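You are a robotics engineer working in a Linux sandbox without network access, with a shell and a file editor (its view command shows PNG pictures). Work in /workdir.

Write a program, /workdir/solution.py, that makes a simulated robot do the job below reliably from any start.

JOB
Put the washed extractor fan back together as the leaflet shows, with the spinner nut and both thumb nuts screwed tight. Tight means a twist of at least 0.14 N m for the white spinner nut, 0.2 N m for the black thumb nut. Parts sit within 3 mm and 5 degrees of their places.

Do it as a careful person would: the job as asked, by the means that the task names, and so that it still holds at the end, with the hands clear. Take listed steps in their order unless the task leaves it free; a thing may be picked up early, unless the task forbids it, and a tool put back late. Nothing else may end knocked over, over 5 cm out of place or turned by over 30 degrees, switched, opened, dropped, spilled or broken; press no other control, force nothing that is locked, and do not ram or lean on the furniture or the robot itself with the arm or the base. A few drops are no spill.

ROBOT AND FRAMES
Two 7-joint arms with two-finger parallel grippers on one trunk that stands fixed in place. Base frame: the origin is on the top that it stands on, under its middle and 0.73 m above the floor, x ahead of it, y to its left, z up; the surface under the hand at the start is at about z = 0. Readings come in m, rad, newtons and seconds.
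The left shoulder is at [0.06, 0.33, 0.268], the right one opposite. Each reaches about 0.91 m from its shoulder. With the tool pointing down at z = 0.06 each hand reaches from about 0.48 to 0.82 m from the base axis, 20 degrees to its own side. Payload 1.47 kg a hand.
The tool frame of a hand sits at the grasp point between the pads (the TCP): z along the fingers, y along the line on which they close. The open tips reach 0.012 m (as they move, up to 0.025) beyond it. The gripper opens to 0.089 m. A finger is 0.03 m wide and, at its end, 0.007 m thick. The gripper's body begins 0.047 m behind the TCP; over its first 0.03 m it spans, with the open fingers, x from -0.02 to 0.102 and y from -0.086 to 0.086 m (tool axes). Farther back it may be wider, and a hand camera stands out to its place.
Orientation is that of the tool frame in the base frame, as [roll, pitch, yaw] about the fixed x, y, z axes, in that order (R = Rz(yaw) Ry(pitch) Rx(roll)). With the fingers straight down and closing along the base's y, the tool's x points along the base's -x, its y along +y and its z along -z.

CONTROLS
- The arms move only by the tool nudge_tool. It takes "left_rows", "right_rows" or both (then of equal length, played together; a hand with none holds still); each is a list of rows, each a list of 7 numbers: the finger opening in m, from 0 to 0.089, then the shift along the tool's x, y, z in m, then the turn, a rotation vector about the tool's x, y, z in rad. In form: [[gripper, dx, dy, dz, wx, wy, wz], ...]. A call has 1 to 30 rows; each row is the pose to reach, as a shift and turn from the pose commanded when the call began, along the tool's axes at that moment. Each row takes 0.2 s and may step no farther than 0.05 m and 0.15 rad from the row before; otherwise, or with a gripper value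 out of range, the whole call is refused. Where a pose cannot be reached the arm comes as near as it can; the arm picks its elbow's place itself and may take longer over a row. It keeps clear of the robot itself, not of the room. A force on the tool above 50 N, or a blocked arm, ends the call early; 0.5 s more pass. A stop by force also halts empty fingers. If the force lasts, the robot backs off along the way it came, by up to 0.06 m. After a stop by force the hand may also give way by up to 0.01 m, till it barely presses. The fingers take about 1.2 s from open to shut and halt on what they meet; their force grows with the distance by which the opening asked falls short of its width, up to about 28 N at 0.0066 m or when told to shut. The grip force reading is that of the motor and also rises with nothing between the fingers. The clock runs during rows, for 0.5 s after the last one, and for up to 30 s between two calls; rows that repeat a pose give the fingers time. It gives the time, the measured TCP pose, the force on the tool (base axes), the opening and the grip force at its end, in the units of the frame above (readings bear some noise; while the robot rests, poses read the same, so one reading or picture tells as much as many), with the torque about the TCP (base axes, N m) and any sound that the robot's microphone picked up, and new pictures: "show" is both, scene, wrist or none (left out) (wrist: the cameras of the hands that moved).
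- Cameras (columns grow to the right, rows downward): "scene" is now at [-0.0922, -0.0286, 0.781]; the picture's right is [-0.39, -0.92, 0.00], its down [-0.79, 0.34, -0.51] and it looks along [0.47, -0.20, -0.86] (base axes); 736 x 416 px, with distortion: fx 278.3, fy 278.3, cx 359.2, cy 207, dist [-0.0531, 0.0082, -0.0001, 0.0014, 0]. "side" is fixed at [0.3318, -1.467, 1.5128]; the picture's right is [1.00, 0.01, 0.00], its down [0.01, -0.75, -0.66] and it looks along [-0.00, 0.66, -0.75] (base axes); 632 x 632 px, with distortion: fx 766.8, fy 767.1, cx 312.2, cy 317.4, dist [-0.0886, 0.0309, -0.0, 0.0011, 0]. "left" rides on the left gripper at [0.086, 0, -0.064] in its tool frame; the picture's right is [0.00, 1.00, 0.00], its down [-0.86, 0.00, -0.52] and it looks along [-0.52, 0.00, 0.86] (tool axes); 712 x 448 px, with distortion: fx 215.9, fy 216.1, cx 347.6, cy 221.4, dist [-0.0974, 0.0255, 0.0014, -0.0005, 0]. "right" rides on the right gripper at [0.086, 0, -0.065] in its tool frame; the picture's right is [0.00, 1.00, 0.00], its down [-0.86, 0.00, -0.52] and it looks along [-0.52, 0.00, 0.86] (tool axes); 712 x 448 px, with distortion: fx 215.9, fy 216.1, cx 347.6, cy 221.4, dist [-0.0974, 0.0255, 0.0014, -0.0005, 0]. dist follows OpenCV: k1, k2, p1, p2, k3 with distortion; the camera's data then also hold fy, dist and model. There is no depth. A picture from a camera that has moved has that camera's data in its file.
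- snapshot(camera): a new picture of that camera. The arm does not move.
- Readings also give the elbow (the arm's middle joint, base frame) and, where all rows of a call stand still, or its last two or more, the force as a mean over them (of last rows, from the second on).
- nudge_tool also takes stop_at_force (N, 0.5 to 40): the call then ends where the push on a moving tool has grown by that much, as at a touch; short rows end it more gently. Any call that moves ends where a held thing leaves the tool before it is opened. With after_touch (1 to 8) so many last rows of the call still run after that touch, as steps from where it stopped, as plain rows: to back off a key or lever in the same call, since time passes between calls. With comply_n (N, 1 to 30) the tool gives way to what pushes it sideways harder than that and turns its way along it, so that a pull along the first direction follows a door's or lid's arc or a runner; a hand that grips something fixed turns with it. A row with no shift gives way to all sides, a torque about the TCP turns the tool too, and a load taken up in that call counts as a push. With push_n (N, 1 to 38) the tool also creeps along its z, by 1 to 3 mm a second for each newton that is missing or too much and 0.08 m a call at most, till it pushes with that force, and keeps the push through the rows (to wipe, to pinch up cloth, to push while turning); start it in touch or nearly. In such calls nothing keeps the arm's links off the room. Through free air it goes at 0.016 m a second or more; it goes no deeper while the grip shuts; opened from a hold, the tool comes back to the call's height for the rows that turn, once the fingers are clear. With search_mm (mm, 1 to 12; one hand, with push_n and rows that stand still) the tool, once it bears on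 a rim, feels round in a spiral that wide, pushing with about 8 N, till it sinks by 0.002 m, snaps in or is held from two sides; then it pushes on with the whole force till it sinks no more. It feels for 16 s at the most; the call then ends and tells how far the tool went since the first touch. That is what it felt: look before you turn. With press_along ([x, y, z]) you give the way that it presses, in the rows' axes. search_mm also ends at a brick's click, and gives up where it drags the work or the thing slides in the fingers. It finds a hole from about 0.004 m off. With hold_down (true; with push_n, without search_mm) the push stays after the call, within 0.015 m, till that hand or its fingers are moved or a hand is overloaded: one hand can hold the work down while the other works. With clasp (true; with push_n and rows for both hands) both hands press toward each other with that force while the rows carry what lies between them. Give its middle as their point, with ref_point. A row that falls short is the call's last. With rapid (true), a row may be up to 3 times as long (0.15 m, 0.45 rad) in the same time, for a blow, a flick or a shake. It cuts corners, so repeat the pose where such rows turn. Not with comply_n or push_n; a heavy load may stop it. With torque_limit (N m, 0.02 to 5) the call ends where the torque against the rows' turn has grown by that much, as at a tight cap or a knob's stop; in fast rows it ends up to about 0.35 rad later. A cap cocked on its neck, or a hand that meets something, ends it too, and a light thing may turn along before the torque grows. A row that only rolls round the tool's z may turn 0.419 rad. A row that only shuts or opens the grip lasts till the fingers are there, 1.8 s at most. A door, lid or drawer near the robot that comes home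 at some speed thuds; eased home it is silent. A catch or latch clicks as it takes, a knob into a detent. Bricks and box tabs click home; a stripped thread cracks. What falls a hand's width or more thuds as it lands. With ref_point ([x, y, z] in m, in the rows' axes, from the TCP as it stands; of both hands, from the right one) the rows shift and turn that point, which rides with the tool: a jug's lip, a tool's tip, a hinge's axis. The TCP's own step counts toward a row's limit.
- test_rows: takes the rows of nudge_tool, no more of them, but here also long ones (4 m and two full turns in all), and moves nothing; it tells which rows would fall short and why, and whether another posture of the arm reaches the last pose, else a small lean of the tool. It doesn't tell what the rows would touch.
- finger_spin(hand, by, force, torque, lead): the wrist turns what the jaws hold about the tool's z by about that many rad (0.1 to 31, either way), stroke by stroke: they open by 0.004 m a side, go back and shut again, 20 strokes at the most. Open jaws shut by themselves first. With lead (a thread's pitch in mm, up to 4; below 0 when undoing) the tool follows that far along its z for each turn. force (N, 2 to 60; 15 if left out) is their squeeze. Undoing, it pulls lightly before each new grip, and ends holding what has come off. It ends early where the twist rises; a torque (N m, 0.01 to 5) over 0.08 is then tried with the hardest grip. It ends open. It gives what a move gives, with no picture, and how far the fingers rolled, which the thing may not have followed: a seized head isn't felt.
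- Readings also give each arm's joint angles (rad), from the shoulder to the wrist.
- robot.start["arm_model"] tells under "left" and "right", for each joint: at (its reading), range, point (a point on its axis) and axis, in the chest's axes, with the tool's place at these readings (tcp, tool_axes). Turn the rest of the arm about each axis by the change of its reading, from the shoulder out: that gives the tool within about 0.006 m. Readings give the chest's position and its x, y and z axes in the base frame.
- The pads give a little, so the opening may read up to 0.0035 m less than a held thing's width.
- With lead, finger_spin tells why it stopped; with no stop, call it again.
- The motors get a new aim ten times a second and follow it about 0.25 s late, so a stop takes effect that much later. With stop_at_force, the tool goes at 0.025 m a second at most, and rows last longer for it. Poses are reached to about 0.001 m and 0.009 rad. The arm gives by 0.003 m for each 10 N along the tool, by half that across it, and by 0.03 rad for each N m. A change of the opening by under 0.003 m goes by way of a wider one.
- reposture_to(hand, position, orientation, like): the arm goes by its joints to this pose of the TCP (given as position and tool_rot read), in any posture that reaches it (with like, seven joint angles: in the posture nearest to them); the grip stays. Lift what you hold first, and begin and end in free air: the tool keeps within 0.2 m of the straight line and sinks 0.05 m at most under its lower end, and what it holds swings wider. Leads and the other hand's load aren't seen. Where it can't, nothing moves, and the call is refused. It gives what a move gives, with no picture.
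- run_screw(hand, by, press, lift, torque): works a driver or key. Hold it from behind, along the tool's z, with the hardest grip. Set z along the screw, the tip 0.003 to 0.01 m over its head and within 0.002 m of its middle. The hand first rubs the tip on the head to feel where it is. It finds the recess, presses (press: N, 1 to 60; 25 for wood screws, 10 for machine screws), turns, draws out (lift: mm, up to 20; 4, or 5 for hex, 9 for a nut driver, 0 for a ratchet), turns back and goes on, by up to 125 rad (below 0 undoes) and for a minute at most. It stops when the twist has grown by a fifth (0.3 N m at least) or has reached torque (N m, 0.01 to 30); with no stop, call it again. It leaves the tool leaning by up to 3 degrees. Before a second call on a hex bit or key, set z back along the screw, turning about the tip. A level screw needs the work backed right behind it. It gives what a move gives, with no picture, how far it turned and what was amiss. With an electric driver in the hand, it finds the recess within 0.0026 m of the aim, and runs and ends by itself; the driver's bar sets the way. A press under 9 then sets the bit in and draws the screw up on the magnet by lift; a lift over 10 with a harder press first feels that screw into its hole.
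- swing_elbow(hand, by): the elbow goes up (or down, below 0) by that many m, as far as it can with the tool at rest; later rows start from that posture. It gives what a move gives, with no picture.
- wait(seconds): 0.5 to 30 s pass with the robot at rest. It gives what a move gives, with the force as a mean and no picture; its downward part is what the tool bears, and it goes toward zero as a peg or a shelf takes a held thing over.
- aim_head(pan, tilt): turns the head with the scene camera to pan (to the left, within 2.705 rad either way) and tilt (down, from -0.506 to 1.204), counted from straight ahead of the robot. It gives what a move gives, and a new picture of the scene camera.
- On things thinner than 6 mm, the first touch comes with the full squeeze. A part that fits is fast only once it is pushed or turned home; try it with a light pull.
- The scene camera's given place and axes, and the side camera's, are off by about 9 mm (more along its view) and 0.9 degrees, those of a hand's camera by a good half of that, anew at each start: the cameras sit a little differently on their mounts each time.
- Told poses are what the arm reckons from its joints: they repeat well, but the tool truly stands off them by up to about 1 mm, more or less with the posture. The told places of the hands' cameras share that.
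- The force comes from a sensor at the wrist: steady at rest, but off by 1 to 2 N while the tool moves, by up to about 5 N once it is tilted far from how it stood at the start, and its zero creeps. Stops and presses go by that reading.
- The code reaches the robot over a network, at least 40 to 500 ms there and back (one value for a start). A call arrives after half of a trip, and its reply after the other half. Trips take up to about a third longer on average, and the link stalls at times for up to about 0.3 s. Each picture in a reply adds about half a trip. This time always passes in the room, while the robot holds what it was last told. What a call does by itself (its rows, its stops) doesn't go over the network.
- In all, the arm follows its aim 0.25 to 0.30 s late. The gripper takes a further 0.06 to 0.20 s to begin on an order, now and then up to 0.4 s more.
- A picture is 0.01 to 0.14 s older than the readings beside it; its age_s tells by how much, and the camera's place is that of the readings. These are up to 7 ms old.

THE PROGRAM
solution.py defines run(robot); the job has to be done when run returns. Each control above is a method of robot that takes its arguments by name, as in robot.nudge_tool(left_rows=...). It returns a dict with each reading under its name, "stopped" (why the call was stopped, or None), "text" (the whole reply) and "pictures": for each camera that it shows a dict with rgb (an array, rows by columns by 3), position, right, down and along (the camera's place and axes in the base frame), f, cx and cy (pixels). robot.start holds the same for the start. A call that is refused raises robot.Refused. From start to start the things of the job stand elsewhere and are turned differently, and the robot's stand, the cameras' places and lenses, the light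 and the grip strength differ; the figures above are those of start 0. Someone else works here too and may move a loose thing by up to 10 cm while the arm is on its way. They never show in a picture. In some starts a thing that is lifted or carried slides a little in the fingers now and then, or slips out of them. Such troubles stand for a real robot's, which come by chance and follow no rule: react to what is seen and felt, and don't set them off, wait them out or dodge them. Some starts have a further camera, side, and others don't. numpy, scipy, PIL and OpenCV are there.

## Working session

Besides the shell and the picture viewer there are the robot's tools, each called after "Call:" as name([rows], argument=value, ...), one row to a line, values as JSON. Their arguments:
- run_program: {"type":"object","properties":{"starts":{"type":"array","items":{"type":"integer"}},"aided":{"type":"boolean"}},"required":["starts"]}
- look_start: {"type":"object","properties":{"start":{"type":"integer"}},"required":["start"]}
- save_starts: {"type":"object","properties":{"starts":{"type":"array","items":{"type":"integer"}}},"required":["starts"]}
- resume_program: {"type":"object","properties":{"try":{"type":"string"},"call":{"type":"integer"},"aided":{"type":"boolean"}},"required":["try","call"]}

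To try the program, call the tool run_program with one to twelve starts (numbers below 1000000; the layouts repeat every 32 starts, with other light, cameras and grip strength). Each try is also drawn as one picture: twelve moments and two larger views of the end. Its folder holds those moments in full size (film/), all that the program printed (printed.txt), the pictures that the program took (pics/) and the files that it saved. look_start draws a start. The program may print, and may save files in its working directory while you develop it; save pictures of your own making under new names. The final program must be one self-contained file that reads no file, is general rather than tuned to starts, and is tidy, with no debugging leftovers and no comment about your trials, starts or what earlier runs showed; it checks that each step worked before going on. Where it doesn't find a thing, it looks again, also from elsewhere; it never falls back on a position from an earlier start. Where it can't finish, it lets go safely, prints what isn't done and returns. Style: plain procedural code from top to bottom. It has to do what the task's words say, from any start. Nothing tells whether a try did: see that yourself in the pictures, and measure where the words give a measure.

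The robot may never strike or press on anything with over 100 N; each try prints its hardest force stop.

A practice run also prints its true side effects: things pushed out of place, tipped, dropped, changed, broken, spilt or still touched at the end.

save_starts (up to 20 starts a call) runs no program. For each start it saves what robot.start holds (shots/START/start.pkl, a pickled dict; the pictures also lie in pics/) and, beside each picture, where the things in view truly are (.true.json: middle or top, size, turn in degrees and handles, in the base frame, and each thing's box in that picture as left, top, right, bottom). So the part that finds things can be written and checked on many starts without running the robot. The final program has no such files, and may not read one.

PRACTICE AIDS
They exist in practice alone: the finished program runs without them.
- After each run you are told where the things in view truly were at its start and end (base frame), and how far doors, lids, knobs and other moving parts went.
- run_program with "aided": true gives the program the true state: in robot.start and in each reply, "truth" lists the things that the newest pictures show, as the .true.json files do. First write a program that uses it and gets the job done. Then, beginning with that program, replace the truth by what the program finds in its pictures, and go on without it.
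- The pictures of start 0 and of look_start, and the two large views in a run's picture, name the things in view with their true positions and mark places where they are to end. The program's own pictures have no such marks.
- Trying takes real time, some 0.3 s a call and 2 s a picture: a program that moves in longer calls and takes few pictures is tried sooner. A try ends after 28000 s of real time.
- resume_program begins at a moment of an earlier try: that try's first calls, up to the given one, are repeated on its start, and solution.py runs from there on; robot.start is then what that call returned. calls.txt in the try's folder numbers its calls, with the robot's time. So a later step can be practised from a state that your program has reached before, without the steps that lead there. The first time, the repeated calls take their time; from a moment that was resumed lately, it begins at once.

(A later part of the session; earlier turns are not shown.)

View /tmp/a.png

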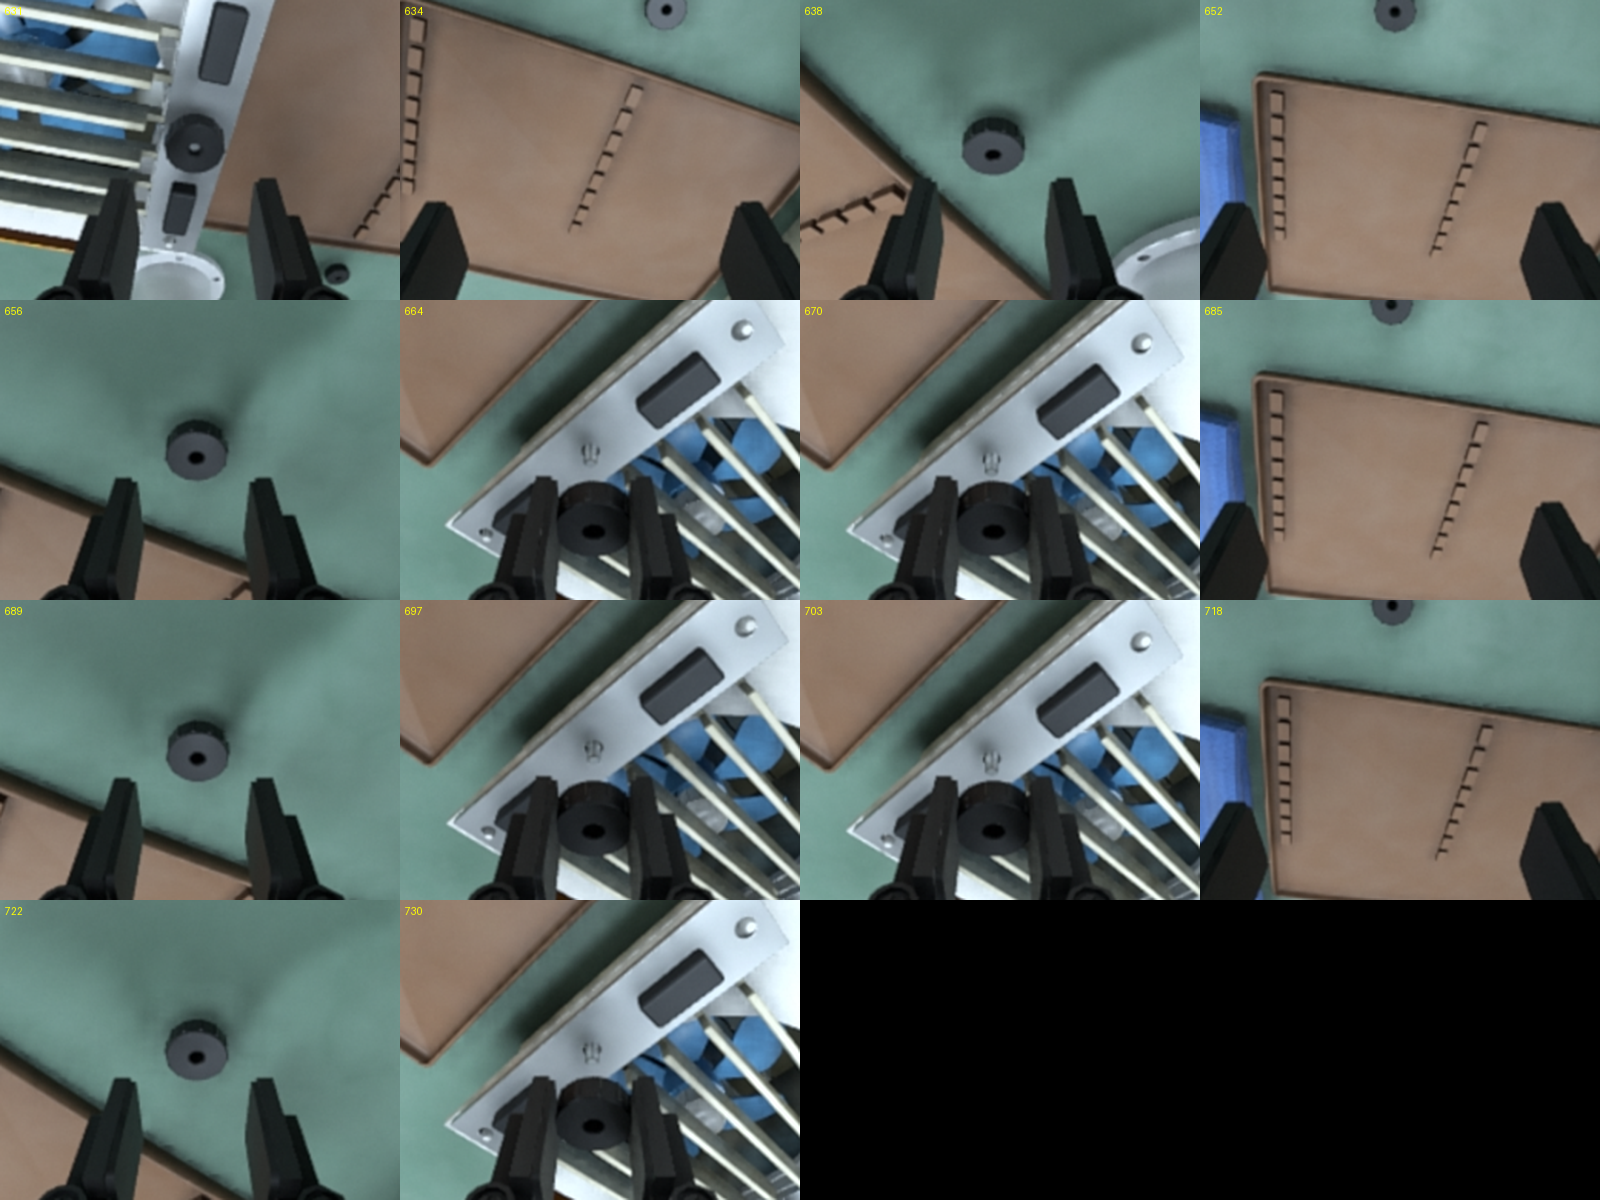

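```bash
cd /workdir && ls src tools && cat tools/final.sh tools/full.sh tools/build.sh && cat src/10_shapes.py
```

```text
src:
10_shapes.py
20_vision.py
30_motion.py
40_find.py
50_grasp.py
60_fit.py
debug.py
dev1.py
dev2.py
dev3.py
devlib.py
main_collect.py
main_full.py
main_picks.py
main_probe.py

tools:
ba.py
build.sh
cal0_left.npy
cal0_right.npy
cam.py
dev.sh
final.sh
full.sh
geo.py
leaf.py
lg.sh
lib0.py
log.sh
m1.py
m2.py
m3.py
mont.py
off.py
show.py
sub.py
summ.py
t_check.py
t_check2.py
t_inhand.py
t_joints.py
t_kinds.py
t_kinds2.py
t_map.py
t_margin.py
t_plan.py
t_probe.py
t_probe2.py
t_slat.py
t_slat2.py
t_slatstat.py
t_tray.py
#!/bin/bash
# builds the tidy solution.py
cd /workdir
cat src/[0-9]*.py src/main_full.py | grep -v -E '^\s*dbg\(|# DEV$' > solution.py
python3 -c "import ast;ast.parse(open('solution.py').read())" && grep -n -E 'dbg|_tag|FORCE|NOSPIN|checkpoint|mm6?\(|\btr\(|status\(' solution.py; wc -l solution.py
#!/bin/bash
# full.sh [RUN STEP [UNTIL [FORCE]]]
cd /workdir
if [ -n "$1" ]; then sed "s/^RESUME = None/RESUME = ('$1', $2)/; s/^UNTIL = 99/UNTIL = ${3:-99}/; s/^FORCE = \[\]/FORCE = [$4]/" src/main_full.py > /tmp/_m.py; grep "checkpoint $2\$" runs/$1/log.txt; else cp src/main_full.py /tmp/_m.py; fi
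tools/build.sh /tmp/_m.py
#!/bin/bash
# build.sh main_file [nodebug]
cd /workdir
if [ -z "$2" ]; then cat src/[0-9]*.py src/debug.py $1 > solution.py; else cat src/[0-9]*.py $1 > solution.py; fi
python3 -c "import ast;ast.parse(open('solution.py').read())"
"""Puts the extractor fan back together in the order of its leaflet.

Poses are 4 x 4 matrices in the base frame; lengths are in metres. The origin
of a part lies under its middle. A hand's heading is the direction of its tool
x axis, the side on which its camera rides.
"""
from types import SimpleNamespace

import cv2
import numpy as np
from scipy.ndimage import maximum_filter1d
from scipy.optimize import least_squares
from scipy.spatial.transform import Rotation

# ---------------------------------------------------------------- dimensions

HANDS = ("right", "left")
ARM_FOOT = {"left": np.array([0.06, 0.33]), "right": np.array([0.06, -0.33])}
SIDE = {"left": 1.0, "right": -1.0}
SHOULDER_HEIGHT = 0.268
FLANGE_RADIUS = 0.063    # of the plate under each arm
FLANGE_TOP = 0.015
TIP = 0.0245             # from the TCP to the tips of nearly shut fingers
WIDE_OPEN = 0.089
TRAVEL_HEIGHT = 0.175
HOVER = 0.038            # how far off the hand has its close look at a part
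NUT_HEADING = 0.8        # leaves the wrist room for a nut's first turn
STROKE = 2.86            # how far the wrist turns a nut at one grip

TRAY_HALF = (0.1394, 0.1794)
TRAY_FLOOR = 0.004
TRAY_TOP = 0.014
RIM_TOP = 0.084
RIM_OUTER = 0.108
RIM_INNER = 0.086
STUD_Y = 0.098
STUD_TOP = 0.114
POCKET_X = -0.1328
POCKET_TOP = 0.0565
POCKET_FLOOR = 0.044
POCKET_BOTTOM = 0.040
MOTOR_TOP = 0.028
COLLAR_TOP = 0.040
HUB_TOP = 0.066
PLATE_TOP = 0.005
RAIL_TOP = 0.014
SLOT_PITCH = 0.022
SLAT_TOP = 0.019
TAB_TOP = 0.009
BAR_TOP = 0.005


class Trouble(Exception):
    """A step did not work out, but may be tried again."""


class Stuck(Exception):
    """The job cannot go on."""


# --------------------------------------------------------------------- poses

def shift(x=0.0, y=0.0, z=0.0):
    pose = np.eye(4)
    pose[:3, 3] = x, y, z
    return pose


def turn(x=0.0, y=0.0, z=0.0):
    pose = np.eye(4)
    pose[:3, :3] = Rotation.from_rotvec([x, y, z]).as_matrix()
    return pose


def upright(x, y, z, yaw=0.0):
    return shift(x, y, z) @ turn(z=yaw)


DOWN = turn(x=np.pi)


def pointing_down(x, y, z, heading):
    return upright(x, y, z, heading) @ DOWN


def yaw_of(pose):
    return np.arctan2(pose[1, 0], pose[0, 0])


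def wrap(angle):
    return (angle + np.pi) % (2 * np.pi) - np.pi


def direction(angle):
    return np.array([np.cos(angle), np.sin(angle)])


def apply(pose, points):
    return np.asarray(points, float) @ pose[:3, :3].T + pose[:3, 3]


def as_step(pose):
    return np.r_[pose[:3, 3], Rotation.from_matrix(pose[:3, :3]).as_rotvec()]


def from_step(step):
    return shift(*step[:3]) @ turn(*step[3:])


def grid(xs, ys, zs):
    return np.stack(np.meshgrid(xs, ys, zs), -1).reshape(-1, 3)


def apart(a, b):
    return np.linalg.norm(a[:2, 3] - b[:2, 3])


# ------------------------------------------------------------------ outlines
# An outline has a row for each point on a level edge of a part: its place (3),
# the direction out of the part (2), the tint that falls off that way (3; zero
# for any change), and the range of the camera's lean toward that direction
# from which the edge shows (2).

BRIGHT = (0.33, 0.33, 0.33)
BLACK = (-0.6, -0.6, 0.6)
BLUE = (-0.7, 0.2, 0.5)
ORANGE = (0.6, 0.2, -0.7)
CREAM = (1.0, 1.0, -2.0)
BROWN = (1.0, -1.0, 0.0)
ANY = (0.0, 0.0, 0.0)
ALWAYS, FROM_BEHIND, FROM_OUTSIDE = (-9.0, 9.0), (-9.0, 0.06), (0.06, 9.0)


def edge(start, end, z, count, tint=BRIGHT, leans=ALWAYS):
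    """A straight edge with the part on its left."""
    start, end = np.array(start, float), np.array(end, float)
    share = ((np.arange(count) + 0.5) / count)[:, None]
    along = (end - start) / np.linalg.norm(end - start)
    return np.c_[start + share * (end - start), np.tile([z, along[1], -along[0], *tint, *leans], (count, 1))]


def placed(outline, x=0.0, y=0.0, z=0.0, yaw=0.0):
    pose = upright(x, y, z, yaw)
    return np.c_[apply(pose, outline[:, :3]), outline[:, 3:5] @ pose[:2, :2].T, outline[:, 5:]]


def repeated(outline, times):
    """An outline with its copies, evenly turned about the part's middle."""
    return np.vstack([placed(outline, yaw=2 * np.pi * k / times) for k in range(times)])


def hollow(outline):
    return outline * np.r_[1, 1, 1, -1, -1, np.ones(5)]


def oblong(half_x, half_y, z, count_x, count_y, tint=BRIGHT, leans=ALWAYS):
    a, b = half_x - 0.002, half_y - 0.002
    return repeated(np.vstack([edge((a, half_y), (-a, half_y), z, count_x, tint, leans),
                               edge((half_x, -b), (half_x, b), z, count_y, tint, leans)]), 2)


def circle(radius, z, count, tint=BRIGHT, leans=ALWAYS):
    return repeated(np.array([[radius, 0, z, 1, 0, *tint, *leans]]), count)


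def flat_slat(z, leans):
    """A slat that lies on its side, with its tabs toward -y."""
    corners = 0.001 * np.array([(-74, -0.5), (-88, -0.5), (-88, -9.5), (-74, -9.5), (74, -9.5), (88, -9.5), (88, -0.5),
                                (74, -0.5), (74, 9.5), (-74, 9.5), (-74, -0.5)])
    return np.vstack([edge(a, b, z, 16 if abs(a - b).max() > 0.1 else 3, leans=leans)
                      for a, b in zip(corners, corners[1:])])


def black_ring(radius, bottom, top):
    return np.vstack([circle(radius, top, 24, BLACK, FROM_BEHIND), circle(radius, bottom, 24, BLACK, FROM_OUTSIDE)])


def flanks(radius, start, end, axis, count, tint):
    """The sides of a cylinder that lies along x, with its axis at a height."""
    return np.vstack([edge((end, radius), (start, radius), axis, count, tint),
                      edge((start, -radius), (end, -radius), axis, count, tint)])


def face(radius, x, out, axis, tint, across=(-0.8, -0.55, -0.3, 0.0, 0.3, 0.55, 0.8)):
    """The end of such a cylinder: its upper arc, or from outside its lower one."""
    return np.array([[x, radius * y, axis + up * radius * np.sqrt(1 - y * y), out, 0, *tint, *leans]
                     for y in across for up, leans in ((1, FROM_BEHIND), (-1, FROM_OUTSIDE))])


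RIM = np.vstack([oblong(RIM_OUTER, RIM_OUTER, RIM_TOP, 24, 24), hollow(oblong(RIM_INNER, RIM_INNER, RIM_TOP, 24, 24))])
POCKET = placed(np.vstack([oblong(0.018, 0.0442, POCKET_TOP, 4, 12),
                           hollow(oblong(0.0153, 0.0414, POCKET_TOP, 4, 12))]), x=POCKET_X)
TRAY_RIM = np.vstack([oblong(*TRAY_HALF, TRAY_TOP, 20, 26, BROWN, FROM_BEHIND),
                      oblong(*TRAY_HALF, 0, 20, 26, BROWN, FROM_OUTSIDE)])
COLLAR = np.vstack([black_ring(0.012, 0.0, 0.012), hollow(circle(0.0046, 0.012, 12))])
THUMB_NUT = np.vstack([black_ring(0.013, 0.004, 0.015), hollow(circle(0.0031, 0.015, 12))])
SPINNER = np.vstack([circle(0.016, 0.0135, 32, leans=(-0.5, 9.0)), circle(0.0147, 0.0163, 32, leans=(-9.0, -0.5)),
                     circle(0.016, 0.0, 32, ANY, (0.3, 9.0))])
BLADE = 0.001 * np.array([(17, -12), (25, -23), (35, -32), (45, -33), (56, -30), (68, -16), (73, 2), (73, 17),
                          (63, 22), (53, 19), (32, 6), (21, 3)])
BLADES = repeated(np.vstack([edge(a, b, 0.018, 1, BLUE) for a, b in zip(BLADE, BLADE[1:])]), 5)
HUB = np.vstack([circle(0.020, 0.026, 24, ANY), hollow(circle(0.00475, 0.026, 24))])
TRAP = np.vstack([oblong(0.040, 0.014, 0.030, 16, 8, ORANGE, FROM_BEHIND),
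                  oblong(0.040, 0.014, 0.030, 16, 8, ANY, FROM_OUTSIDE),
                  hollow(oblong(0.0375, 0.0115, 0.030, 6, 4, ANY))])
TRAP_END = np.vstack([edge((0.0393, -0.012), (0.0393, 0.012), 0.0, 10, ORANGE),
                      hollow(edge((0.0368, -0.010), (0.0368, 0.004), 0.030, 4, ANY)),
                      edge((0.0, -0.014), (0.038, -0.014), 0.030, 6, ORANGE)]
                     + [[0.0393, 0.014 * side, z, 0, side, *ORANGE, *ALWAYS]
                        for side in (-1, 1) for z in np.linspace(0.003, 0.024, 6)])
PANEL = np.vstack([
    repeated(np.vstack([edge((0.110, -0.11), (0.110, 0.11), PLATE_TOP, 20),
                        edge((0.088, 0.114), (-0.088, 0.114), RAIL_TOP, 16),
                        placed(hollow(circle(0.0039, RAIL_TOP, 8)), y=STUD_Y)]), 2),
    hollow(circle(0.0785, PLATE_TOP, 40))])
BAR = np.vstack([oblong(0.090, 0.017, BAR_TOP, 24, 6)]
                + [placed(hollow(circle(0.0039, BAR_TOP, 8)), x) for x in (-0.08, 0, 0.08)])
SLAT = repeated(np.vstack([edge((0.072, 0.0019), (-0.072, 0.0019), SLAT_TOP, 24),
                           edge((0.088, -0.001), (0.088, 0.001), TAB_TOP, 3),
                           edge((0.074, -0.001), (0.074, 0.001), SLAT_TOP, 5, leans=(0.08, 9.0))]), 2)
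SLAT_SIDES = np.vstack([edge((0.060, 0.002), (0.025, 0.002), SLAT_TOP, 12, CREAM),
                        edge((0.025, -0.002), (0.060, -0.002), SLAT_TOP, 12, CREAM),
                        edge((-0.04, 0.002), (-0.06, 0.002), SLAT_TOP, 4),
                        edge((-0.06, -0.002), (-0.04, -0.002), SLAT_TOP, 4)])

# Parts as they may lie after a fall; one on its side has its underside toward x.
FLAT_SLAT = flat_slat(0.004, ALWAYS)
PROPPED_SLAT = np.c_[apply(shift(z=0.0037) @ turn(x=-0.4), FLAT_SLAT[:, :3]), FLAT_SLAT[:, 3:]]   # tabs on the rack
COLLAR_ON_SIDE = repeated(np.vstack([flanks(0.012, 0.0, 0.006, 0.012, 3, BLACK),
                                     face(0.012, 0.006, 1, 0.012, BLACK)]), 2)
THUMB_NUT_ON_SIDE = np.vstack([
    flanks(0.013, -0.0075, 0.0035, 0.013, 5, BLACK), face(0.013, -0.0075, -1, 0.013, BLACK),
    face(0.013, 0.0035, 1, 0.013, BLACK, (-0.85, -0.7, 0.7, 0.85)), face(0.007, 0.0075, 1, 0.013, BLACK)])
THUMB_NUT_UPTURNED = np.vstack([black_ring(0.013, 0.0, 0.011), circle(0.007, 0.015, 16, ANY),
                                hollow(circle(0.0031, 0.015, 12))])
SPINNER_ON_SIDE = np.vstack([flanks(0.016, -0.0035, 0.010, 0.016, 5, BRIGHT), face(0.016, 0.010, 1, 0.016, BRIGHT),
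                             placed(circle(0.023, 0.016, 36)[15:22], x=0.013)])
SPINNER_UPTURNED = np.vstack([circle(0.016, 0.020, 32), hollow(circle(0.004, 0.020, 16))])
TRAP_UPSET = np.vstack([oblong(0.0145, 0.040, 0.029, 8, 16, ORANGE, FROM_BEHIND),
                        oblong(0.0145, 0.040, 0.029, 8, 16, ANY, FROM_OUTSIDE)])

FLAT = (0.01, 0.01, 0, 0, 0, 0.1)       # leeway of a fit, along and about a part's axes
RAISED = (0.01, 0.01, 0.01, 0, 0, 0.1)
FREE = (0.01, 0.01, 0.01, 0.1, 0.1, 0.1)
ROUND = (0.01, 0.01, 0.01, 0, 0, 0)


# --------------------------------------------------------------------- parts

def make_part(name, outline, tips, width, opening, entry, **more):
    """What there is to know about a kind of part.

    It is first sought by its rough outline at the given yaws, lying at the
    height floor. The fingers close along its y axis, from opening to width,
    with their tips at tips or up to slack higher, clear of its ledge. Each of
    its holds is a slide along x and a lean about y, the first being the usual
    one; turns is how many evenly spaced holds are alike. In the fingers it
    shows the outline gripped and may have moved by play. It is looked at aside
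    of its seat and meets the fan with its end at the height entry over that; a
    nut takes its thread at the height thread. A part that may lie upset is told
    from its other ways to lie by whether its top is hollow, or has some favour.
    """
    usual = dict(hand="right", rough=outline, yaws=(0.0,), floor=0.002, leeway=ROUND,
                 turns=24, holds=[(0.0, 0.0)], slack=0.004, ledge=0.0, release=opening, weight=0.3,
                 gripped=outline, play=(0.003, 0.003, 0, 0, 0, 0), aside=0.0, end=(0, 0, 0), thread=0.0,
                 fallen=False, upset=False, hollow=None, favour=0.0)
    return SimpleNamespace(name=name, outline=outline, tips=tips, width=width, opening=opening, entry=entry,
                           size=abs(outline[:, :3]).max(0), **{**usual, **more})


LEANS = np.arange(0.0, 0.62, 0.075)
SMALL_HOLDS = [(slide, lean) for lean in LEANS for slide in (0.0, -0.004, 0.004, -0.008, 0.0075)]
SLAT_HOLDS = [(0.0, -lean) for lean in LEANS] + [(0.0, lean) for lean in LEANS[1:-1]] + [(-0.03, -LEANS[-1])]
PARTS = {part.name: part for part in (
    make_part("collar", COLLAR, (0, 0, 0.003), 0.0236, 0.036, 0.049, holds=SMALL_HOLDS),
    make_part("propeller", HUB, (0, 0, 0.016), 0.040, 0.050, 0.037, holds=[(0.0, lean) for lean in LEANS], ledge=0.014,
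              rough=BLADES, yaws=np.arange(0, 1.25, 0.06)),
    make_part("spinner nut", SPINNER, (0, 0, 0.004), 0.0318, 0.044, 0.011, holds=SMALL_HOLDS, slack=0.006,
              hollow=False, thread=0.0075, spin_at=0.004, torque=0.2),
    make_part("oil trap", TRAP, (0.018, 0.01275, 0.016), 0.0025, 0.010, 0.0125, turns=2, slack=0.007, leeway=RAISED,
              holds=[(0.0, 0.2), (0.0, 0.35), (0.0, 0.0)],   # leaning gives the elbow room at the pocket
              rough=oblong(0.040, 0.014, 0.030, 14, 6, ORANGE), gripped=TRAP_END, yaws=np.arange(0, np.pi, 0.08),
              play=(0.003, 0.003, 0.001, 0, 0.02, 0.005), end=(0.04, 0, 0), aside=-0.02, hollow=True),
    make_part("panel", PANEL, (0, 0.097, 0.006), 0.034, 0.046, 0.030, hand="left", turns=2, weight=1.9, leeway=FREE,
              holds=[(0.0, 0.0), (0.0, 0.2), (0.02, 0.3)], ledge=PLATE_TOP,
              rough=PANEL[::2], yaws=np.arange(0, np.pi, 0.03), floor=TRAY_FLOOR,
              play=(0.003, 0.003, 0.003, 0.01, 0.02, 0.005), end=(0, STUD_Y, 0), aside=0.06),
    make_part("slat", SLAT, (0, 0, 0.003), 0.004, 0.0115, 0.009, turns=2, holds=SLAT_HOLDS, slack=0.0095,
              release=0.0075, leeway=RAISED, end=(0.084, 0, 0),
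              rough=SLAT[::2], yaws=np.arange(0, np.pi, np.pi / 120), floor=TRAY_FLOOR),
    make_part("clamp bar", BAR, (-0.047, 0, 0.0065), 0.014, 0.024, 0.016, hand="left", turns=2, weight=1.2, leeway=FREE,
              holds=[(0.0, 0.0), (0.0, 0.2), (0.0, 0.35), (0.094, 0.0), (0.094, 0.2)], ledge=BAR_TOP,
              rough=BAR[::2], yaws=np.arange(0, np.pi, 0.03), floor=0.012,
              play=(0.003, 0.003, 0.003, 0, 0.02, 0.005), end=(0.08, 0, 0), aside=0.045),
    make_part("thumb nut", THUMB_NUT, (0, 0, 0.007), 0.0256, 0.038, 0.011, holds=SMALL_HOLDS,
              thread=0.0058, spin_at=0.009, torque=0.27))}
PASSED_SLAT = SimpleNamespace(**{**vars(PARTS["slat"]), "hand": "left"})


def fallen_slat(outline):
    """A slat on its side; the right hand takes it by its edges, near one end, and passes it to the left one."""
    return make_part("slat", outline, (0, 0, 0.0035), 0.019, 0.026, 0.0, fallen=True, turns=1, slack=0.001,
                     holds=[(slide, lean) for lean in (0, -0.2, 0.2, -0.4, 0.4)
                            for slide in (-0.06, -0.045, 0.045, 0.06)],
                     yaws=np.arange(0, 2 * np.pi, np.pi / 90), leeway=RAISED)


def upset_part(name, outline, width, turns, **more):
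    """A part on its side or head; it is taken with the hand leaning one way and put down leaning the other."""
    return make_part(name, outline, (0, 0, 0.004), width, min(width + 0.012, WIDE_OPEN), 0.0, upset=True, turns=turns,
                     holds=[(-0.004, lean) for lean in (-0.75, -0.5, -0.25, 0.0)],
                     yaws=np.arange(0, 2 * np.pi / turns, np.pi / 24), leeway=ROUND if turns > 2 else RAISED, **more)


DROPPED = {"collar": [upset_part("collar", COLLAR_ON_SIDE, 0.0236, 2)],
           "spinner nut": [upset_part("spinner nut", SPINNER_ON_SIDE, 0.0318, 1, hollow=False),
                           upset_part("spinner nut", SPINNER_UPTURNED, 0.0318, 24, hollow=True)],
           "oil trap": [upset_part("oil trap", TRAP_UPSET, 0.080, 2, hollow=False)],
           "slat": [fallen_slat(FLAT_SLAT), fallen_slat(PROPPED_SLAT)],
           "thumb nut": [upset_part("thumb nut", THUMB_NUT_ON_SIDE, 0.0256, 1),
                         upset_part("thumb nut", THUMB_NUT_UPTURNED, 0.0256, 24, favour=0.15)]}
```

```bash
cd /workdir && cat src/2*.py src/3*.py
```

```text
# ------------------------------------------------------------------- cameras

def make_view(picture, hand, tool, gap):
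    told = np.eye(4)
    told[:3, :3] = np.array([picture["right"], picture["down"], picture["along"]]).T
    told[:3, :3] = Rotation.from_matrix(told[:3, :3]).as_matrix()
    told[:3, 3] = picture["position"]
    image = cv2.GaussianBlur(picture["rgb"].astype(np.float32), (0, 0), 0.6)
    lens = (picture["f"], picture.get("fy", picture["f"]), picture["cx"], picture["cy"],
            *picture.get("dist", np.zeros(5)))
    return {"image": image, "told": told, "lens": lens, "hand": hand, "tool": tool, "gap": gap}


MOUNT = {}   # from the told pose of a hand's camera to its true one, once that is known


def camera_of(view):
    return view["told"] @ MOUNT.get(view["hand"], np.eye(4))


def project(view, points):
    camera = camera_of(view)
    local = (points - camera[:3, 3]) @ camera[:3, :3]
    depth = np.maximum(local[..., 2], 1e-3)
    x, y = np.clip(local[..., 0] / depth, -9, 9), np.clip(local[..., 1] / depth, -9, 9)
    fx, fy, cx, cy, k1, k2, p1, p2, k3 = view["lens"]
    r = x * x + y * y
    gain = 1 + r * (k1 + r * (k2 + r * k3))
    return np.stack([fx * (x * gain + 2 * p1 * x * y + p2 * (r + 2 * x * x)) + cx,
                     fy * (y * gain + p1 * (r + 2 * y * y) + 2 * p2 * x * y) + cy], -1)


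def in_sight(view, points, margin=0.003):
    """Which points lie in the picture and are not hidden by the hand."""
    pixels = project(view, points)
    rows, columns = view["image"].shape[:2]
    seen = ((pixels > 3) & (pixels < [columns - 4, rows - 4])).all(-1)
    back = np.linalg.inv(view["tool"])
    eye = apply(back, camera_of(view)[:3, 3])
    local = apply(back, points)
    tip = TIP if view["gap"] < 0.05 else 0.018
    for x in (0.016, 0.0, -0.016):
        share = (eye[0] - x) / np.maximum(eye[0] - local[..., 0], 1e-6)
        y = abs(eye[1] + share * (local[..., 1] - eye[1])) - view["gap"] / 2
        z = eye[2] + share * (local[..., 2] - eye[2])
        thick = np.interp(z, [-0.03, -0.012, 0.008, 0.012], [0.06, 0.013, 0.013, 0.007])
        finger = (z < tip + margin) & (y > -margin) & (y < thick + margin)
        seen &= ~((share < 1) & (finger | (z < -0.03) & (y > 0) | (z < -0.06)))
    return seen


def hidden_by(part, pose, eye, points):
    """Which points a part hides from an eye."""
    back = np.linalg.inv(pose)
    eye, points = apply(back, eye), apply(back, points)
    hidden = np.zeros(len(points), bool)
    for z in np.linspace(0, part.size[2], 4):
        share = (eye[2] - z) / (eye[2] - points[:, 2:])
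        hidden |= (abs(eye + share * (points - eye))[:, :2] < part.size[:2] + 0.002).all(1) & (share[:, 0] < 1.01)
    return hidden


def sample(image, pixels):
    pixels = pixels.astype(np.float32)
    return cv2.remap(image, pixels[..., 0], pixels[..., 1], cv2.INTER_CUBIC,
                     borderMode=cv2.BORDER_REPLICATE)


def plan_view(view, middle, half, z, step):
    """The picture laid onto a level plane: its colours, what is in sight, and the places."""
    counts = np.round(np.broadcast_to(half, 2) / step)
    xs, ys = (middle[i] + step * np.arange(-counts[i], counts[i] + 1) for i in (0, 1))
    places = np.stack([*np.meshgrid(xs, ys, indexing="ij"), np.full((len(xs), len(ys)), z)], -1)
    return sample(view["image"], project(view, places)), in_sight(view, places), places


# ---------------------------------------------------------- fitting outlines

def find_edges(view, outline, pose, reach):
    """The strongest edge within reach (pixels) across each point of the outline."""
    eye = apply(np.linalg.inv(pose), camera_of(view)[:3, 3]) - outline[:, :3]
    lean = (eye[:, :2] * outline[:, 3:5]).sum(1) / np.maximum(eye[:, 2], 1e-3)
    points = apply(pose, outline[:, :3])
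    seen = in_sight(view, points) & (lean > outline[:, 8]) & (lean <= outline[:, 9])
    pixels = project(view, points)
    across = outline[:, 3:5] @ pose[:3, :2].T
    along = project(view, points + 1e-4 * np.cross(across, pose[:3, 2])) - pixels
    normals = np.c_[-along[:, 1], along[:, 0]]
    normals /= np.linalg.norm(normals, axis=1, keepdims=True) + 1e-12
    normals *= np.sign((normals * (project(view, points + 1e-4 * across) - pixels)).sum(1))[:, None]
    offsets = np.arange(-reach - 1, reach + 1.01, 0.5)
    profile = sample(view["image"], pixels[:, None] + offsets[:, None] * normals[:, None])
    drop = profile[:, :-2] - profile[:, 2:]
    strength = np.where(outline[:, 5:8].any(1)[:, None], (drop * outline[:, None, 5:8]).sum(2),
                        np.sqrt((drop ** 2).mean(2)))
    best = (strength * (1 - 0.3 * (offsets[1:-1] / reach) ** 2))[:, 1:-1].argmax(1) + 1
    before, peak, after = (strength[np.arange(len(best)), best + k] for k in (-1, 0, 1))
    between = 0.25 * (before - after) / np.minimum(before - 2 * peak + after, -1e-6)
    found = seen & (peak > 2.0 + 0.02 * profile.mean((1, 2))) & (abs(between) < 0.6)
    return {"pixels": (pixels + normals * (offsets[best + 1] + between)[:, None])[found],
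            "normals": normals[found], "rows": outline[found], "seen": seen.sum()}


def edge_errors(view, pose, edges, glare):
    """How far the edges lie outside the outline; glare widens bright things a little."""
    expected = project(view, apply(pose, edges["rows"][:, :3]))
    return ((edges["pixels"] - expected) * edges["normals"]).sum(1) - glare * edges["rows"][:, 5:8].sum(1)


def refine(views, outline, pose, leeway=FLAT, reaches=(5, 3, 1.5, 1.5), pivot=np.eye(4), least=0):
    """Fits an outline to the edges; leeway is the doubt along and about the pivot's axes.

    Gives the pose and the share of the outline in sight, counted as so many
    points at least, that agrees with it in the worst of the views.
    """
    leeway, unpivot = np.array(leeway, float), np.linalg.inv(pivot)
    amounts = np.zeros(7)

    def moved(values):
        return pose @ pivot @ from_step(values[:6] * leeway) @ unpivot

    def errors(values):
        return [edge_errors(view, moved(values), found, 0.4 * np.tanh(0.2 * values[6]))
                for view, found in zip(views, edges)]

    for reach in reaches:
        edges = [find_edges(view, outline, moved(amounts), reach) for view in views]
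        amounts = least_squares(lambda values: np.concatenate(errors(values) + [0.2 * values]), amounts,
                                loss="cauchy", f_scale=reach / 4, max_nfev=12).x
    shares = [(abs(error) < 0.7).sum() / max(found["seen"], 0.25 * len(outline), least)
              for error, found in zip(errors(amounts), edges)]
    return moved(amounts), min(shares)


def match(view, outline, middle, half, z, yaws, step):
    """How well an outline at height z matches the picture at each place of a grid, and at what yaw."""
    pad = int(np.linalg.norm(outline[:, :2], axis=1).max() / step) + 2
    eye = camera_of(view)[:3, 3]
    layers = []
    for level, *tint in np.unique(outline[outline[:, 5:8].any(1)][:, [2, 5, 6, 7]], axis=0):
        colours, seen, places = plan_view(view, middle, np.add(half, pad * step), z + level, step)
        colours = cv2.GaussianBlur(colours, (0, 0), 0.7)
        slope = np.stack(np.gradient(-colours @ np.float32(tint)), -1) * seen[..., None]
        slope /= np.linalg.norm(slope, axis=2, keepdims=True) + 1.0 + 0.025 * abs(colours.mean(2, keepdims=True))
        lean = np.float32((eye[:2] - places[..., :2]) / (eye[2] - z - level))
        slope *= (np.linalg.norm(lean, axis=2) < 1.5)[..., None]
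        layers.append((outline[(outline[:, [2, 5, 6, 7]] == [level, *tint]).all(1)],
                       cv2.split(cv2.GaussianBlur(slope, (0, 0), 0.6)), cv2.split(lean)))
    places = places[pad:-pad, pad:-pad, :2]
    best, best_yaw = np.full(places.shape[:2], -1.0), np.zeros(places.shape[:2])
    for yaw in yaws:
        spin = turn(z=yaw)[:2, :2].T
        score, count = np.zeros(best.shape, np.float32), 0.01
        for rows, slope, lean in layers:
            for (i, j), (a, b), (low, high) in zip(np.round(rows[:, :2] @ spin / step).astype(int) + pad,
                                                   np.float32(rows[:, 3:5] @ spin), rows[:, 8:]):
                window = np.s_[i:i + best.shape[0], j:j + best.shape[1]]
                shows = 1
                if (low, high) != ALWAYS:
                    toward = a * lean[0][window] + b * lean[1][window]
                    shows = (toward > low) & (toward <= high)
                score += shows * (a * slope[0][window] + b * slope[1][window])
                count = count + shows
        score /= count
        best_yaw[score > best] = yaw
        best = np.maximum(best, score)
    return best, best_yaw, places


def search(views, outline, middle, half, z, yaws, step=0.002, count=1):
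    """The best places for an outline: each with its score, its pose and the views that show it best."""
    scores, turns, places = zip(*(match(view, outline, middle, half, z, yaws, step) for view in views))
    scores = np.array(scores)
    ranked = np.sort(scores, axis=0)[-2:]
    total = 0.65 * ranked[-1] + 0.35 * ranked[0]
    finds = []
    for _ in range(count):
        i, j = np.unravel_index(total.argmax(), total.shape)
        top = ranked[-1, i, j]
        order = [k for k in np.argsort(-scores[:, i, j])[:2] if scores[k, i, j] >= min(0.7 * top, top)]
        finds.append((total[i, j], upright(*places[0][i, j], z, turns[order[0]][i, j]), [views[k] for k in order]))
        total[np.linalg.norm(places[0] - places[0][i, j], axis=2) < 0.015] = -1
    return finds


def solve_mount(views, rim):
    """Finds how a camera sits on its mount from views of the frame's rim."""
    hand = views[0]["hand"]
    used, edges = [], []
    for view in views:
        guesses = [search([view], RIM[::2], rim[:2, 3], 0.04, z, yaw_of(rim) + np.arange(-0.06, 0.07, 0.03))[0]
                   for z in (-0.016, -0.008, 0.0, 0.008, 0.016)]
        pose, share = refine([view], RIM, max(guesses, key=lambda guess: guess[0])[1], FREE)
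        if share > 0.5:
            used.append(view)
            edges.append(find_edges(view, RIM, pose, 1.5))
    if len(used) < len(views) - 1:
        return None

    def errors(values):
        MOUNT[hand] = from_step(values[:6] * 0.01)
        pose = rim @ upright(*values[6:8] * 0.01, 0, values[8] * 0.01)
        return np.concatenate([edge_errors(view, pose, found, 0.1 * values[9])
                               for view, found in zip(used, edges)] + [0.3 * values[:6]])

    values = np.zeros(10)
    for scale in (3.0, 0.3):
        values = least_squares(errors, values, loss="soft_l1", f_scale=scale).x
    if np.median(abs(errors(values))) > 0.6:
        del MOUNT[hand]
        return None
    return rim @ upright(*values[6:8] * 0.01, 0, values[8] * 0.01)


# -------------------------------------------------------------------- motion

ARM = {hand: {} for hand in HANDS}   # the commanded pose and opening of each hand
LAST = {}                            # the newest readings
OUT_OF_REACH = "out of reach"


def tool_of(hand):
    pose = shift(*LAST[hand + "_position"])
    pose[:3, :3] = Rotation.from_euler("xyz", LAST[hand + "_tool_rot"]).as_matrix()
    return pose


def gap_of(hand):
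    return LAST[hand + "_finger_gap"]


def rows_for(hand, poses, gap):
    back = np.linalg.inv(ARM[hand]["aim"])
    return [[float(gap), *map(float, as_step(back @ pose))] for pose in poses]


def play(robot, hand, poses, gap=None, **options):
    """Takes the tool through closely spaced poses; tells why it stopped, or None."""
    arm = ARM[hand]
    if gap is not None:
        arm["gap"] = float(np.clip(gap, 0, WIDE_OPEN))
    for first in range(0, len(poses), 20):
        part = poses[first:first + 20]
        LAST.update(robot.nudge_tool(**{hand + "_rows": rows_for(hand, part, arm["gap"])}, **options))
        arm["aim"] = part[-1]
        miss = as_step(np.linalg.inv(arm["aim"]) @ tool_of(hand))
        short = np.linalg.norm(miss[:3]) > 0.004 or np.linalg.norm(miss[3:]) > 0.04
        if LAST["stopped"] or "push_n" in options:
            arm["aim"] = tool_of(hand)
            return LAST["stopped"]
        if short:
            arm["aim"] = tool_of(hand)
            return OUT_OF_REACH
        if not options:
            arm["aim"] = arm["aim"] @ from_step(0.25 * miss)
    return None


def line(start, end, step=0.03, spin=0.12):
    whole = as_step(np.linalg.inv(start) @ end)
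    count = int(max(np.linalg.norm(whole[:3]) / step, np.linalg.norm(whole[3:]) / spin)) + 1
    return [start @ from_step(whole * (k + 1) / count) for k in range(count)]


def bearing(hand, place):
    offset = place[:2] - ARM_FOOT[hand]
    return np.arctan2(offset[1], offset[0]), np.linalg.norm(offset)


def twist_of(hand, pose):
    """The heading counted from the arm's own direction; the wrist stops near +-pi."""
    return wrap(yaw_of(pose) - bearing(hand, pose[:3, 3])[0])


def swing(hand, start, end):
    """Poses from start to end that keep off the arm's foot and the wrist's stop."""
    wrist = SIDE[hand] * LAST[hand + "_joint angles"][6]
    twists = [wrist + wrap(twist_of(hand, start) - wrist), twist_of(hand, end)]
    angles, radii = np.array([bearing(hand, pose[:3, 3]) for pose in (start, end)]).T
    leans = np.array([as_step(np.linalg.inv(pointing_down(*pose[:3, 3], yaw_of(pose))) @ pose)
                      for pose in (start, end)])
    dense = []
    for share in np.linspace(0, 1, 201):
        mix = np.array([1 - share, share])
        chord = mix @ [start[:3, 3], end[:3, 3]]
        radius = max(bearing(hand, chord)[1], min(0.28, mix @ radii))
        place = ARM_FOOT[hand] + radius * direction(mix @ angles)
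        dense.append(pointing_down(*place, chord[2], mix @ (angles + twists)) @ from_step(mix @ leans))
    steps = [as_step(np.linalg.inv(a) @ b) for a, b in zip(dense, dense[1:])]
    cost = np.cumsum([0] + [max(np.linalg.norm(s[:3]) / 0.04, np.linalg.norm(s[3:]) / 0.13) for s in steps])
    marks = np.linspace(0, cost[-1], int(cost[-1]) + 2)[1:-1]
    return [dense[np.searchsorted(cost, mark)] for mark in marks] + [end]


def lifted(pose, height):
    return shift(z=max(height - pose[2, 3], 0.0)) @ pose


def way_up(hand, pose, height, step=0.03):
    """Poses from a pose straight up to a height; close to the arm's column they bow away from it."""
    climb = height - pose[2, 3]
    if climb < 0.003:
        return []
    angle, radius = bearing(hand, pose[:3, 3])
    out = 1.2 * max(0.125 - radius, 0) * direction(angle)
    return [shift(*out * min(z / 0.04, 1), z) @ pose for z in np.linspace(0, climb, int(climb / step) + 2)[1:]]


def route(hand, start, end, height=TRAVEL_HEIGHT):
    """Up to the given height, across, and down again."""
    up, down = ([pose] + way_up(hand, pose, height) for pose in (start, end))
    return up[1:] + swing(hand, up[-1], down[-1]) + down[-2::-1]


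def reposture(robot, hand, pose):
    """Brings the arm into its plain posture, with the elbow up: over a pose, or else a little farther out."""
    rise(robot, hand, 0.25)
    sign, angle = -SIDE[hand], bearing(hand, pose[:3, 3])[0]
    for goal in (lifted(pose, 0.25), pointing_down(*(ARM_FOOT[hand] + 0.38 * direction(angle)), 0.28, angle)):
        like = [sign * angle, -0.2, 0.0, 2.2, 0.0, 1.0, -sign * twist_of(hand, goal)]
        try:
            LAST.update(robot.reposture_to(
                hand=hand, position=[float(v) for v in goal[:3, 3]], like=[float(v) for v in like],
                orientation=[float(v) for v in Rotation.from_matrix(goal[:3, :3]).as_euler("xyz")]))
        except robot.Refused:
            continue
        ARM[hand]["aim"] = tool_of(hand)
        dbg("  repostured", LAST[hand + "_joint angles"])
        return


def go(robot, hand, pose, gap=None, height=TRAVEL_HEIGHT):
    stop = play(robot, hand, route(hand, ARM[hand]["aim"], pose, height), gap)
    if stop == OUT_OF_REACH:
        dbg("  go: out of reach", status(hand), LAST[hand + "_joint angles"], went()[:200])
        reposture(robot, hand, pose)
        stop = play(robot, hand, route(hand, ARM[hand]["aim"], pose, height), gap)
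    if stop:
        raise Trouble(f"the {hand} hand was stopped on its way ({stop})")


def within_reach(robot, hand, hover, tool):
    """Whether the hand, as it is opened now, can go by its usual route to one pose and on to another."""
    poses = route(hand, ARM[hand]["aim"], hover)
    poses = poses[::-1][::len(poses) // 25 + 1][::-1] + line(hover, tool, 0.02)
    try:
        reply = robot.test_rows(**{hand + "_rows": rows_for(hand, poses, ARM[hand]["gap"])})
    except robot.Refused:
        return False
    return f"{hand} hand would fall short" not in reply


def grip(robot, hand, gap):
    play(robot, hand, [ARM[hand]["aim"]], gap)


def feel_to(robot, hand, pose, force=4.0):
    """Moves straight and slowly; tells whether a touch stopped the hand."""
    return play(robot, hand, line(ARM[hand]["aim"], pose, 0.005), stop_at_force=force) is not None


def rise(robot, hand, height=TRAVEL_HEIGHT):
    return play(robot, hand, way_up(hand, ARM[hand]["aim"], height, 0.02))


def roll(robot, hand, angle, **options):
    """Rolls the tool by up to a stroke about its own axis; tells why it stopped, or None."""
    angles = np.linspace(0, angle, int(abs(angle) / 0.41) + 2)[1:]
    return play(robot, hand, [ARM[hand]["aim"] @ turn(z=one) for one in angles], **options)


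def look(robot, hand):
    picture = robot.snapshot(camera=hand)["pictures"][hand]
    return make_view(picture, hand, tool_of(hand), gap_of(hand))


def camera_over(place, height, heading):
    """The tool pose, at that height, that has the camera straight above a place."""
    return pointing_down(*(place[:2] - 0.086 * direction(heading)), height, heading)


def park(robot, hand):
    angle = 1.35 * SIDE[hand]
    rest = pointing_down(*(ARM_FOOT[hand] + 0.36 * direction(angle)), 0.28, angle)
    if apart(ARM[hand]["aim"], rest) > 0.02:
        go(robot, hand, rest, height=0.2)
```

```bash
cd /workdir && cat src/40_find.py
```

```text
# ------------------------------------------------------------ finding things

FAN = SimpleNamespace(pose=None, outline=RIM, top=RIM_TOP, pocket_top=POCKET_TOP)   # the frame and what is on it
TRAY = SimpleNamespace(pose=shift(x=9.0))   # the tray with the rack of slats, far off till it is seen
SURVEYS = {}                             # the newest round of views of each hand
TAKEN = []                               # places from which a part was taken since then
HINTS = {name: [] for name in PARTS}     # places where a part was last seen, but did not get from there to its seat


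def survey(robot, hand, radius=0.33, offset=0.0):
    """Takes a round of pictures of the table."""
    views = []
    for angle in np.arange(-2.0, 1.6, 0.5) if hand == "right" else np.arange(1.0, -1.3, -0.55):
        place = ARM_FOOT[hand] + radius * direction(angle + offset)
        go(robot, hand, pointing_down(*place, 0.27, angle + offset + SIDE[hand] * np.pi / 2), WIDE_OPEN)
        views.append(look(robot, hand))
    SURVEYS[hand] = views
    TAKEN.clear()


def spot_frame(views, known):
    """The frame's pose, turned as it is known to be or with its pocket where the pictures show it."""
    _, pose, views = search(views, RIM[::3], (0.35, 0.0), (0.25, 0.5), 0.0, np.arange(-0.8, 0.8, 0.06), 0.004)[0]
    pose, _ = refine(views[:1], RIM, pose, RAISED, (8, 5, 3, 1.5))
    quarters = [pose @ turn(z=k * np.pi / 2) for k in range(4)]
    if known is None:
        pose = max(quarters, key=lambda one: max(refine([view], POCKET, one, FLAT, (4, 2))[1] for view in views))
    else:
        pose = max(quarters, key=lambda one: one[:2, 0] @ known[:2, 0])
    return upright(*pose[:2, 3], 0, yaw_of(pose))


def track_tray(views):
    """Finds the tray in the views: where it was, or anywhere on the right side of the table."""
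    pose, share = refine(views[:1], TRAY_RIM, TRAY.pose, FLAT, (6, 3, 2, 1.5))
    if share < 0.6:
        yaws = np.arange(-0.6, 0.6, 0.05)
        _, pose, views = search(views, TRAY_RIM[::2], (0.3, -0.35), (0.2, 0.35), 0.0, yaws, 0.005)[0]
        pose, share = refine(views[:1], TRAY_RIM, pose, FLAT, (6, 3, 2, 1.5))
    dbg("  tray", mm(pose), round(share, 2))
    if share >= 0.6:
        TRAY.pose = pose


def floor_under(place):
    return TRAY_FLOOR * (abs(apply(np.linalg.inv(TRAY.pose), [*place[:2], 0])[:2]) < TRAY_HALF).all()


def at_rest(part, pose):
    """A pose like the given one, level on what such a part usually lies on."""
    return upright(*pose[:2, 3], floor_under(pose[:2, 3]) if part.hand == "right" else part.floor, yaw_of(pose))


def calibrate(robot, hand):
    """Looks over the table, finds the frame and, by it, the true place of the hand's camera."""
    for radius, offset in ((0.33, 0.0), (0.30, -0.2), (0.36, -0.1)):
        survey(robot, hand, radius, offset)
        rim = spot_frame(SURVEYS[hand], FAN.pose)
        views = []
        for x, y, height, heading in ((0, -0.07, 0.19, -1.57), (0.06, -0.05, 0.15, -0.3), (0.08, 0, 0.22, 0),
                                      (0.06, 0.05, 0.15, 0.3), (0, 0.07, 0.19, 1.57)):
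            go(robot, hand, camera_over(rim[:2, 3] + [x, y], height, heading), WIDE_OPEN, 0.15)
            views.append(look(robot, hand))
        rim = solve_mount(views, rim)
        if rim is not None:
            FAN.pose = rim
            dbg("frame", hand, mm(rim), mm6(MOUNT[hand]))
            if hand == "right":
                track_tray(SURVEYS[hand])
            return
    raise Stuck(f"the {hand} hand's camera does not find the frame")


def lies_loose(pose):
    """Whether a place is clear of the frame, and of the arms' feet with the plugs behind them."""
    on_frame = abs(apply(np.linalg.inv(FAN.pose), pose[:3, 3])[:2]).max() < RIM_OUTER + 0.005
    offsets = [pose[:2, 3] - foot for foot in ARM_FOOT.values()]
    return not on_frame and min(np.hypot(max(x, 0), y) for x, y in offsets) > 0.068


def likely_places(part):
    """Where the survey shows something like the part, best first."""
    middle = (0.28, 0.36 * SIDE[part.hand])
    finds = []
    for score, pose, views in search(SURVEYS[part.hand], part.rough, middle, (0.38, 0.5), part.floor,
                                     part.yaws, 0.003, 12):
        gone = [(abs((np.linalg.inv(pose) @ place)[:2, 3]) < np.maximum(part.size[:2], 0.012)).all() for place in TAKEN]
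        if lies_loose(pose) and not any(gone):
            pose, share = refine(views, part.outline, pose, RAISED, (3, 1.5, 1.5))
            finds.append((score + 0.5 * share, pose))
    finds.sort(key=lambda find: -find[0])
    dbg("likely", part.name, [(round(s, 2), mm(p)[:2].tolist()) for s, p in finds[:4]])
    return [pose for merit, pose in finds[:4] if merit > 0.6]


def overlook(robot, hand, place):
    """A view of a place and its surroundings from above."""
    angle, radius = bearing(hand, place)
    angle = SIDE[hand] * np.clip(SIDE[hand] * angle, -1.45, 2.3)   # keeps off the head's pole
    heading = angle + SIDE[hand] * np.pi / 2
    camera = ARM_FOOT[hand] + max(radius, 0.24) * direction(angle) + 0.045 * direction(heading)
    pose = camera_over(camera, TRAVEL_HEIGHT, heading)
    if abs(LAST[hand + "_joint angles"][2]) > 0.9:
        reposture(robot, hand, pose)
    go(robot, hand, pose, WIDE_OPEN)
    view = look(robot, hand)
    if hand == "right":
        track_tray([view])
    return view


def shows_bright(view, pose):
    """Whether the top of a standing slat is clearly brighter than the picture as a whole, as a tray's rim is not."""
    top = project(view, apply(pose, grid(np.linspace(-0.06, 0.06, 13), [0], [SLAT_TOP])))
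    return np.median(sample(view["image"], top[None])[..., 1]) > 1.2 * np.median(view["image"][..., 1])


def shows_orange(view, part, pose):
    """Whether the top of an oil trap is, where no glare whitens it, more orange than a tray's rim."""
    rim = project(view, apply(pose, oblong(*part.size[:2] - 0.0012, part.size[2], 12, 12)[:, :3]))
    colours = sample(view["image"], rim[None])[0]
    return np.percentile(colours @ ORANGE / np.maximum(colours.mean(1), 1), 90) > 0.52


def shows_hollow(view, part, pose):
    """Whether the top of an oil trap or a spinner nut is darker within than around, as when it is open."""
    if part.name == "oil trap":
        rings = [oblong(*part.size[:2] - inset, 0.03, 8, 8) for inset in (0.005, 0.0012)]
    else:
        rings = [circle(radius, 0.02, 12) for radius in (0.0015, 0.009)]
    within, around = (np.median(sample(view["image"], project(view, apply(pose, ring[:, :3]))[None]).mean(2))
                      for ring in rings)
    dbg("    hollow", part.name, kind_of(part), round(within / around, 2))
    return within < 0.85 * around


def spot(view, part, hint):
    """Where a view shows such a part near the hint: each find with its merit, the part and its pose."""
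    finds = []
    for score, pose, _ in search([view], part.rough, hint[:2, 3], 0.12, part.floor, part.yaws, count=8):
        if score < 0.3 or not lies_loose(pose):
            continue
        black = part.name in ("collar", "thumb nut")
        level = refine([view], part.outline, at_rest(part, pose))
        pose, share = level if black else refine([view], part.outline, pose, RAISED)
        least = 0.55
        if black:
            least = max(least, refine([view], THUMB_NUT if part.name == "collar" else COLLAR, pose)[1])
        elif part.name == "oil trap" and not shows_orange(view, part, pose):
            continue
        elif part.name == "slat":
            least = 0.62 if part.fallen or shows_bright(view, pose) else 1.0
            score -= 0.3 * sum(abs((np.linalg.inv(place) @ pose)[1, 3]) < 0.008 for place in HINTS["slat"])
        if part.hollow is not None and shows_hollow(view, part, level[0]) != part.hollow:
            score -= 0.6
        dbg("  spot", part.name, round(score, 2), mm(pose), round(share, 2), round(least, 2), kind_of(part))
        if share > least and abs(pose[2, 3] - part.floor) < (0.012 if part.name == "slat" else 0.025):
            lying = (part.turns != 2 or part.upset) and pose[2, 3] < 0.01   # one view tells little of the height
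            finds.append((score + share - apart(pose, hint) + part.favour, part, level[0] if lying else pose))
    return finds


def look_over(robot, kinds, places):
    """Looks at places till one shows a part of those kinds; gives its kind, its pose and the view, or None."""
    for place in places:
        try:
            view = overlook(robot, kinds[0].hand, place[:3, 3])
        except Trouble as trouble:
            print(f"{trouble}; looking elsewhere")
            continue
        finds = [find for kind in kinds for find in spot(view, kind, place)]
        if finds:
            return *max(finds, key=lambda find: find[0])[1:], view
    return None


def locate(robot, part):
    """Finds a loose part: where it was last seen, where the survey showed it, or by a new survey."""
    groups = [[part] + DROPPED.get(part.name, []) * bool(HINTS[part.name])]
    if part.name == "slat":   # those that stand go first, which makes room around a fallen one
        groups = [[part], DROPPED["slat"]]
    if "fallen only" in FORCE: groups = groups[1:]   # DEV
    for fresh in (None, (0.30, -0.25), (0.38, -0.1)):
        if fresh:
            survey(robot, part.hand, *fresh)
        for kinds in groups:
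            find = look_over(robot, kinds, HINTS[part.name][:-3:-1])
            for kind in kinds:
                if not find and (fresh or kind is part):
                    find = look_over(robot, kinds, likely_places(kind))
            if find:
                return find
    raise Stuck(f"the {part.name} is not to be found")
```

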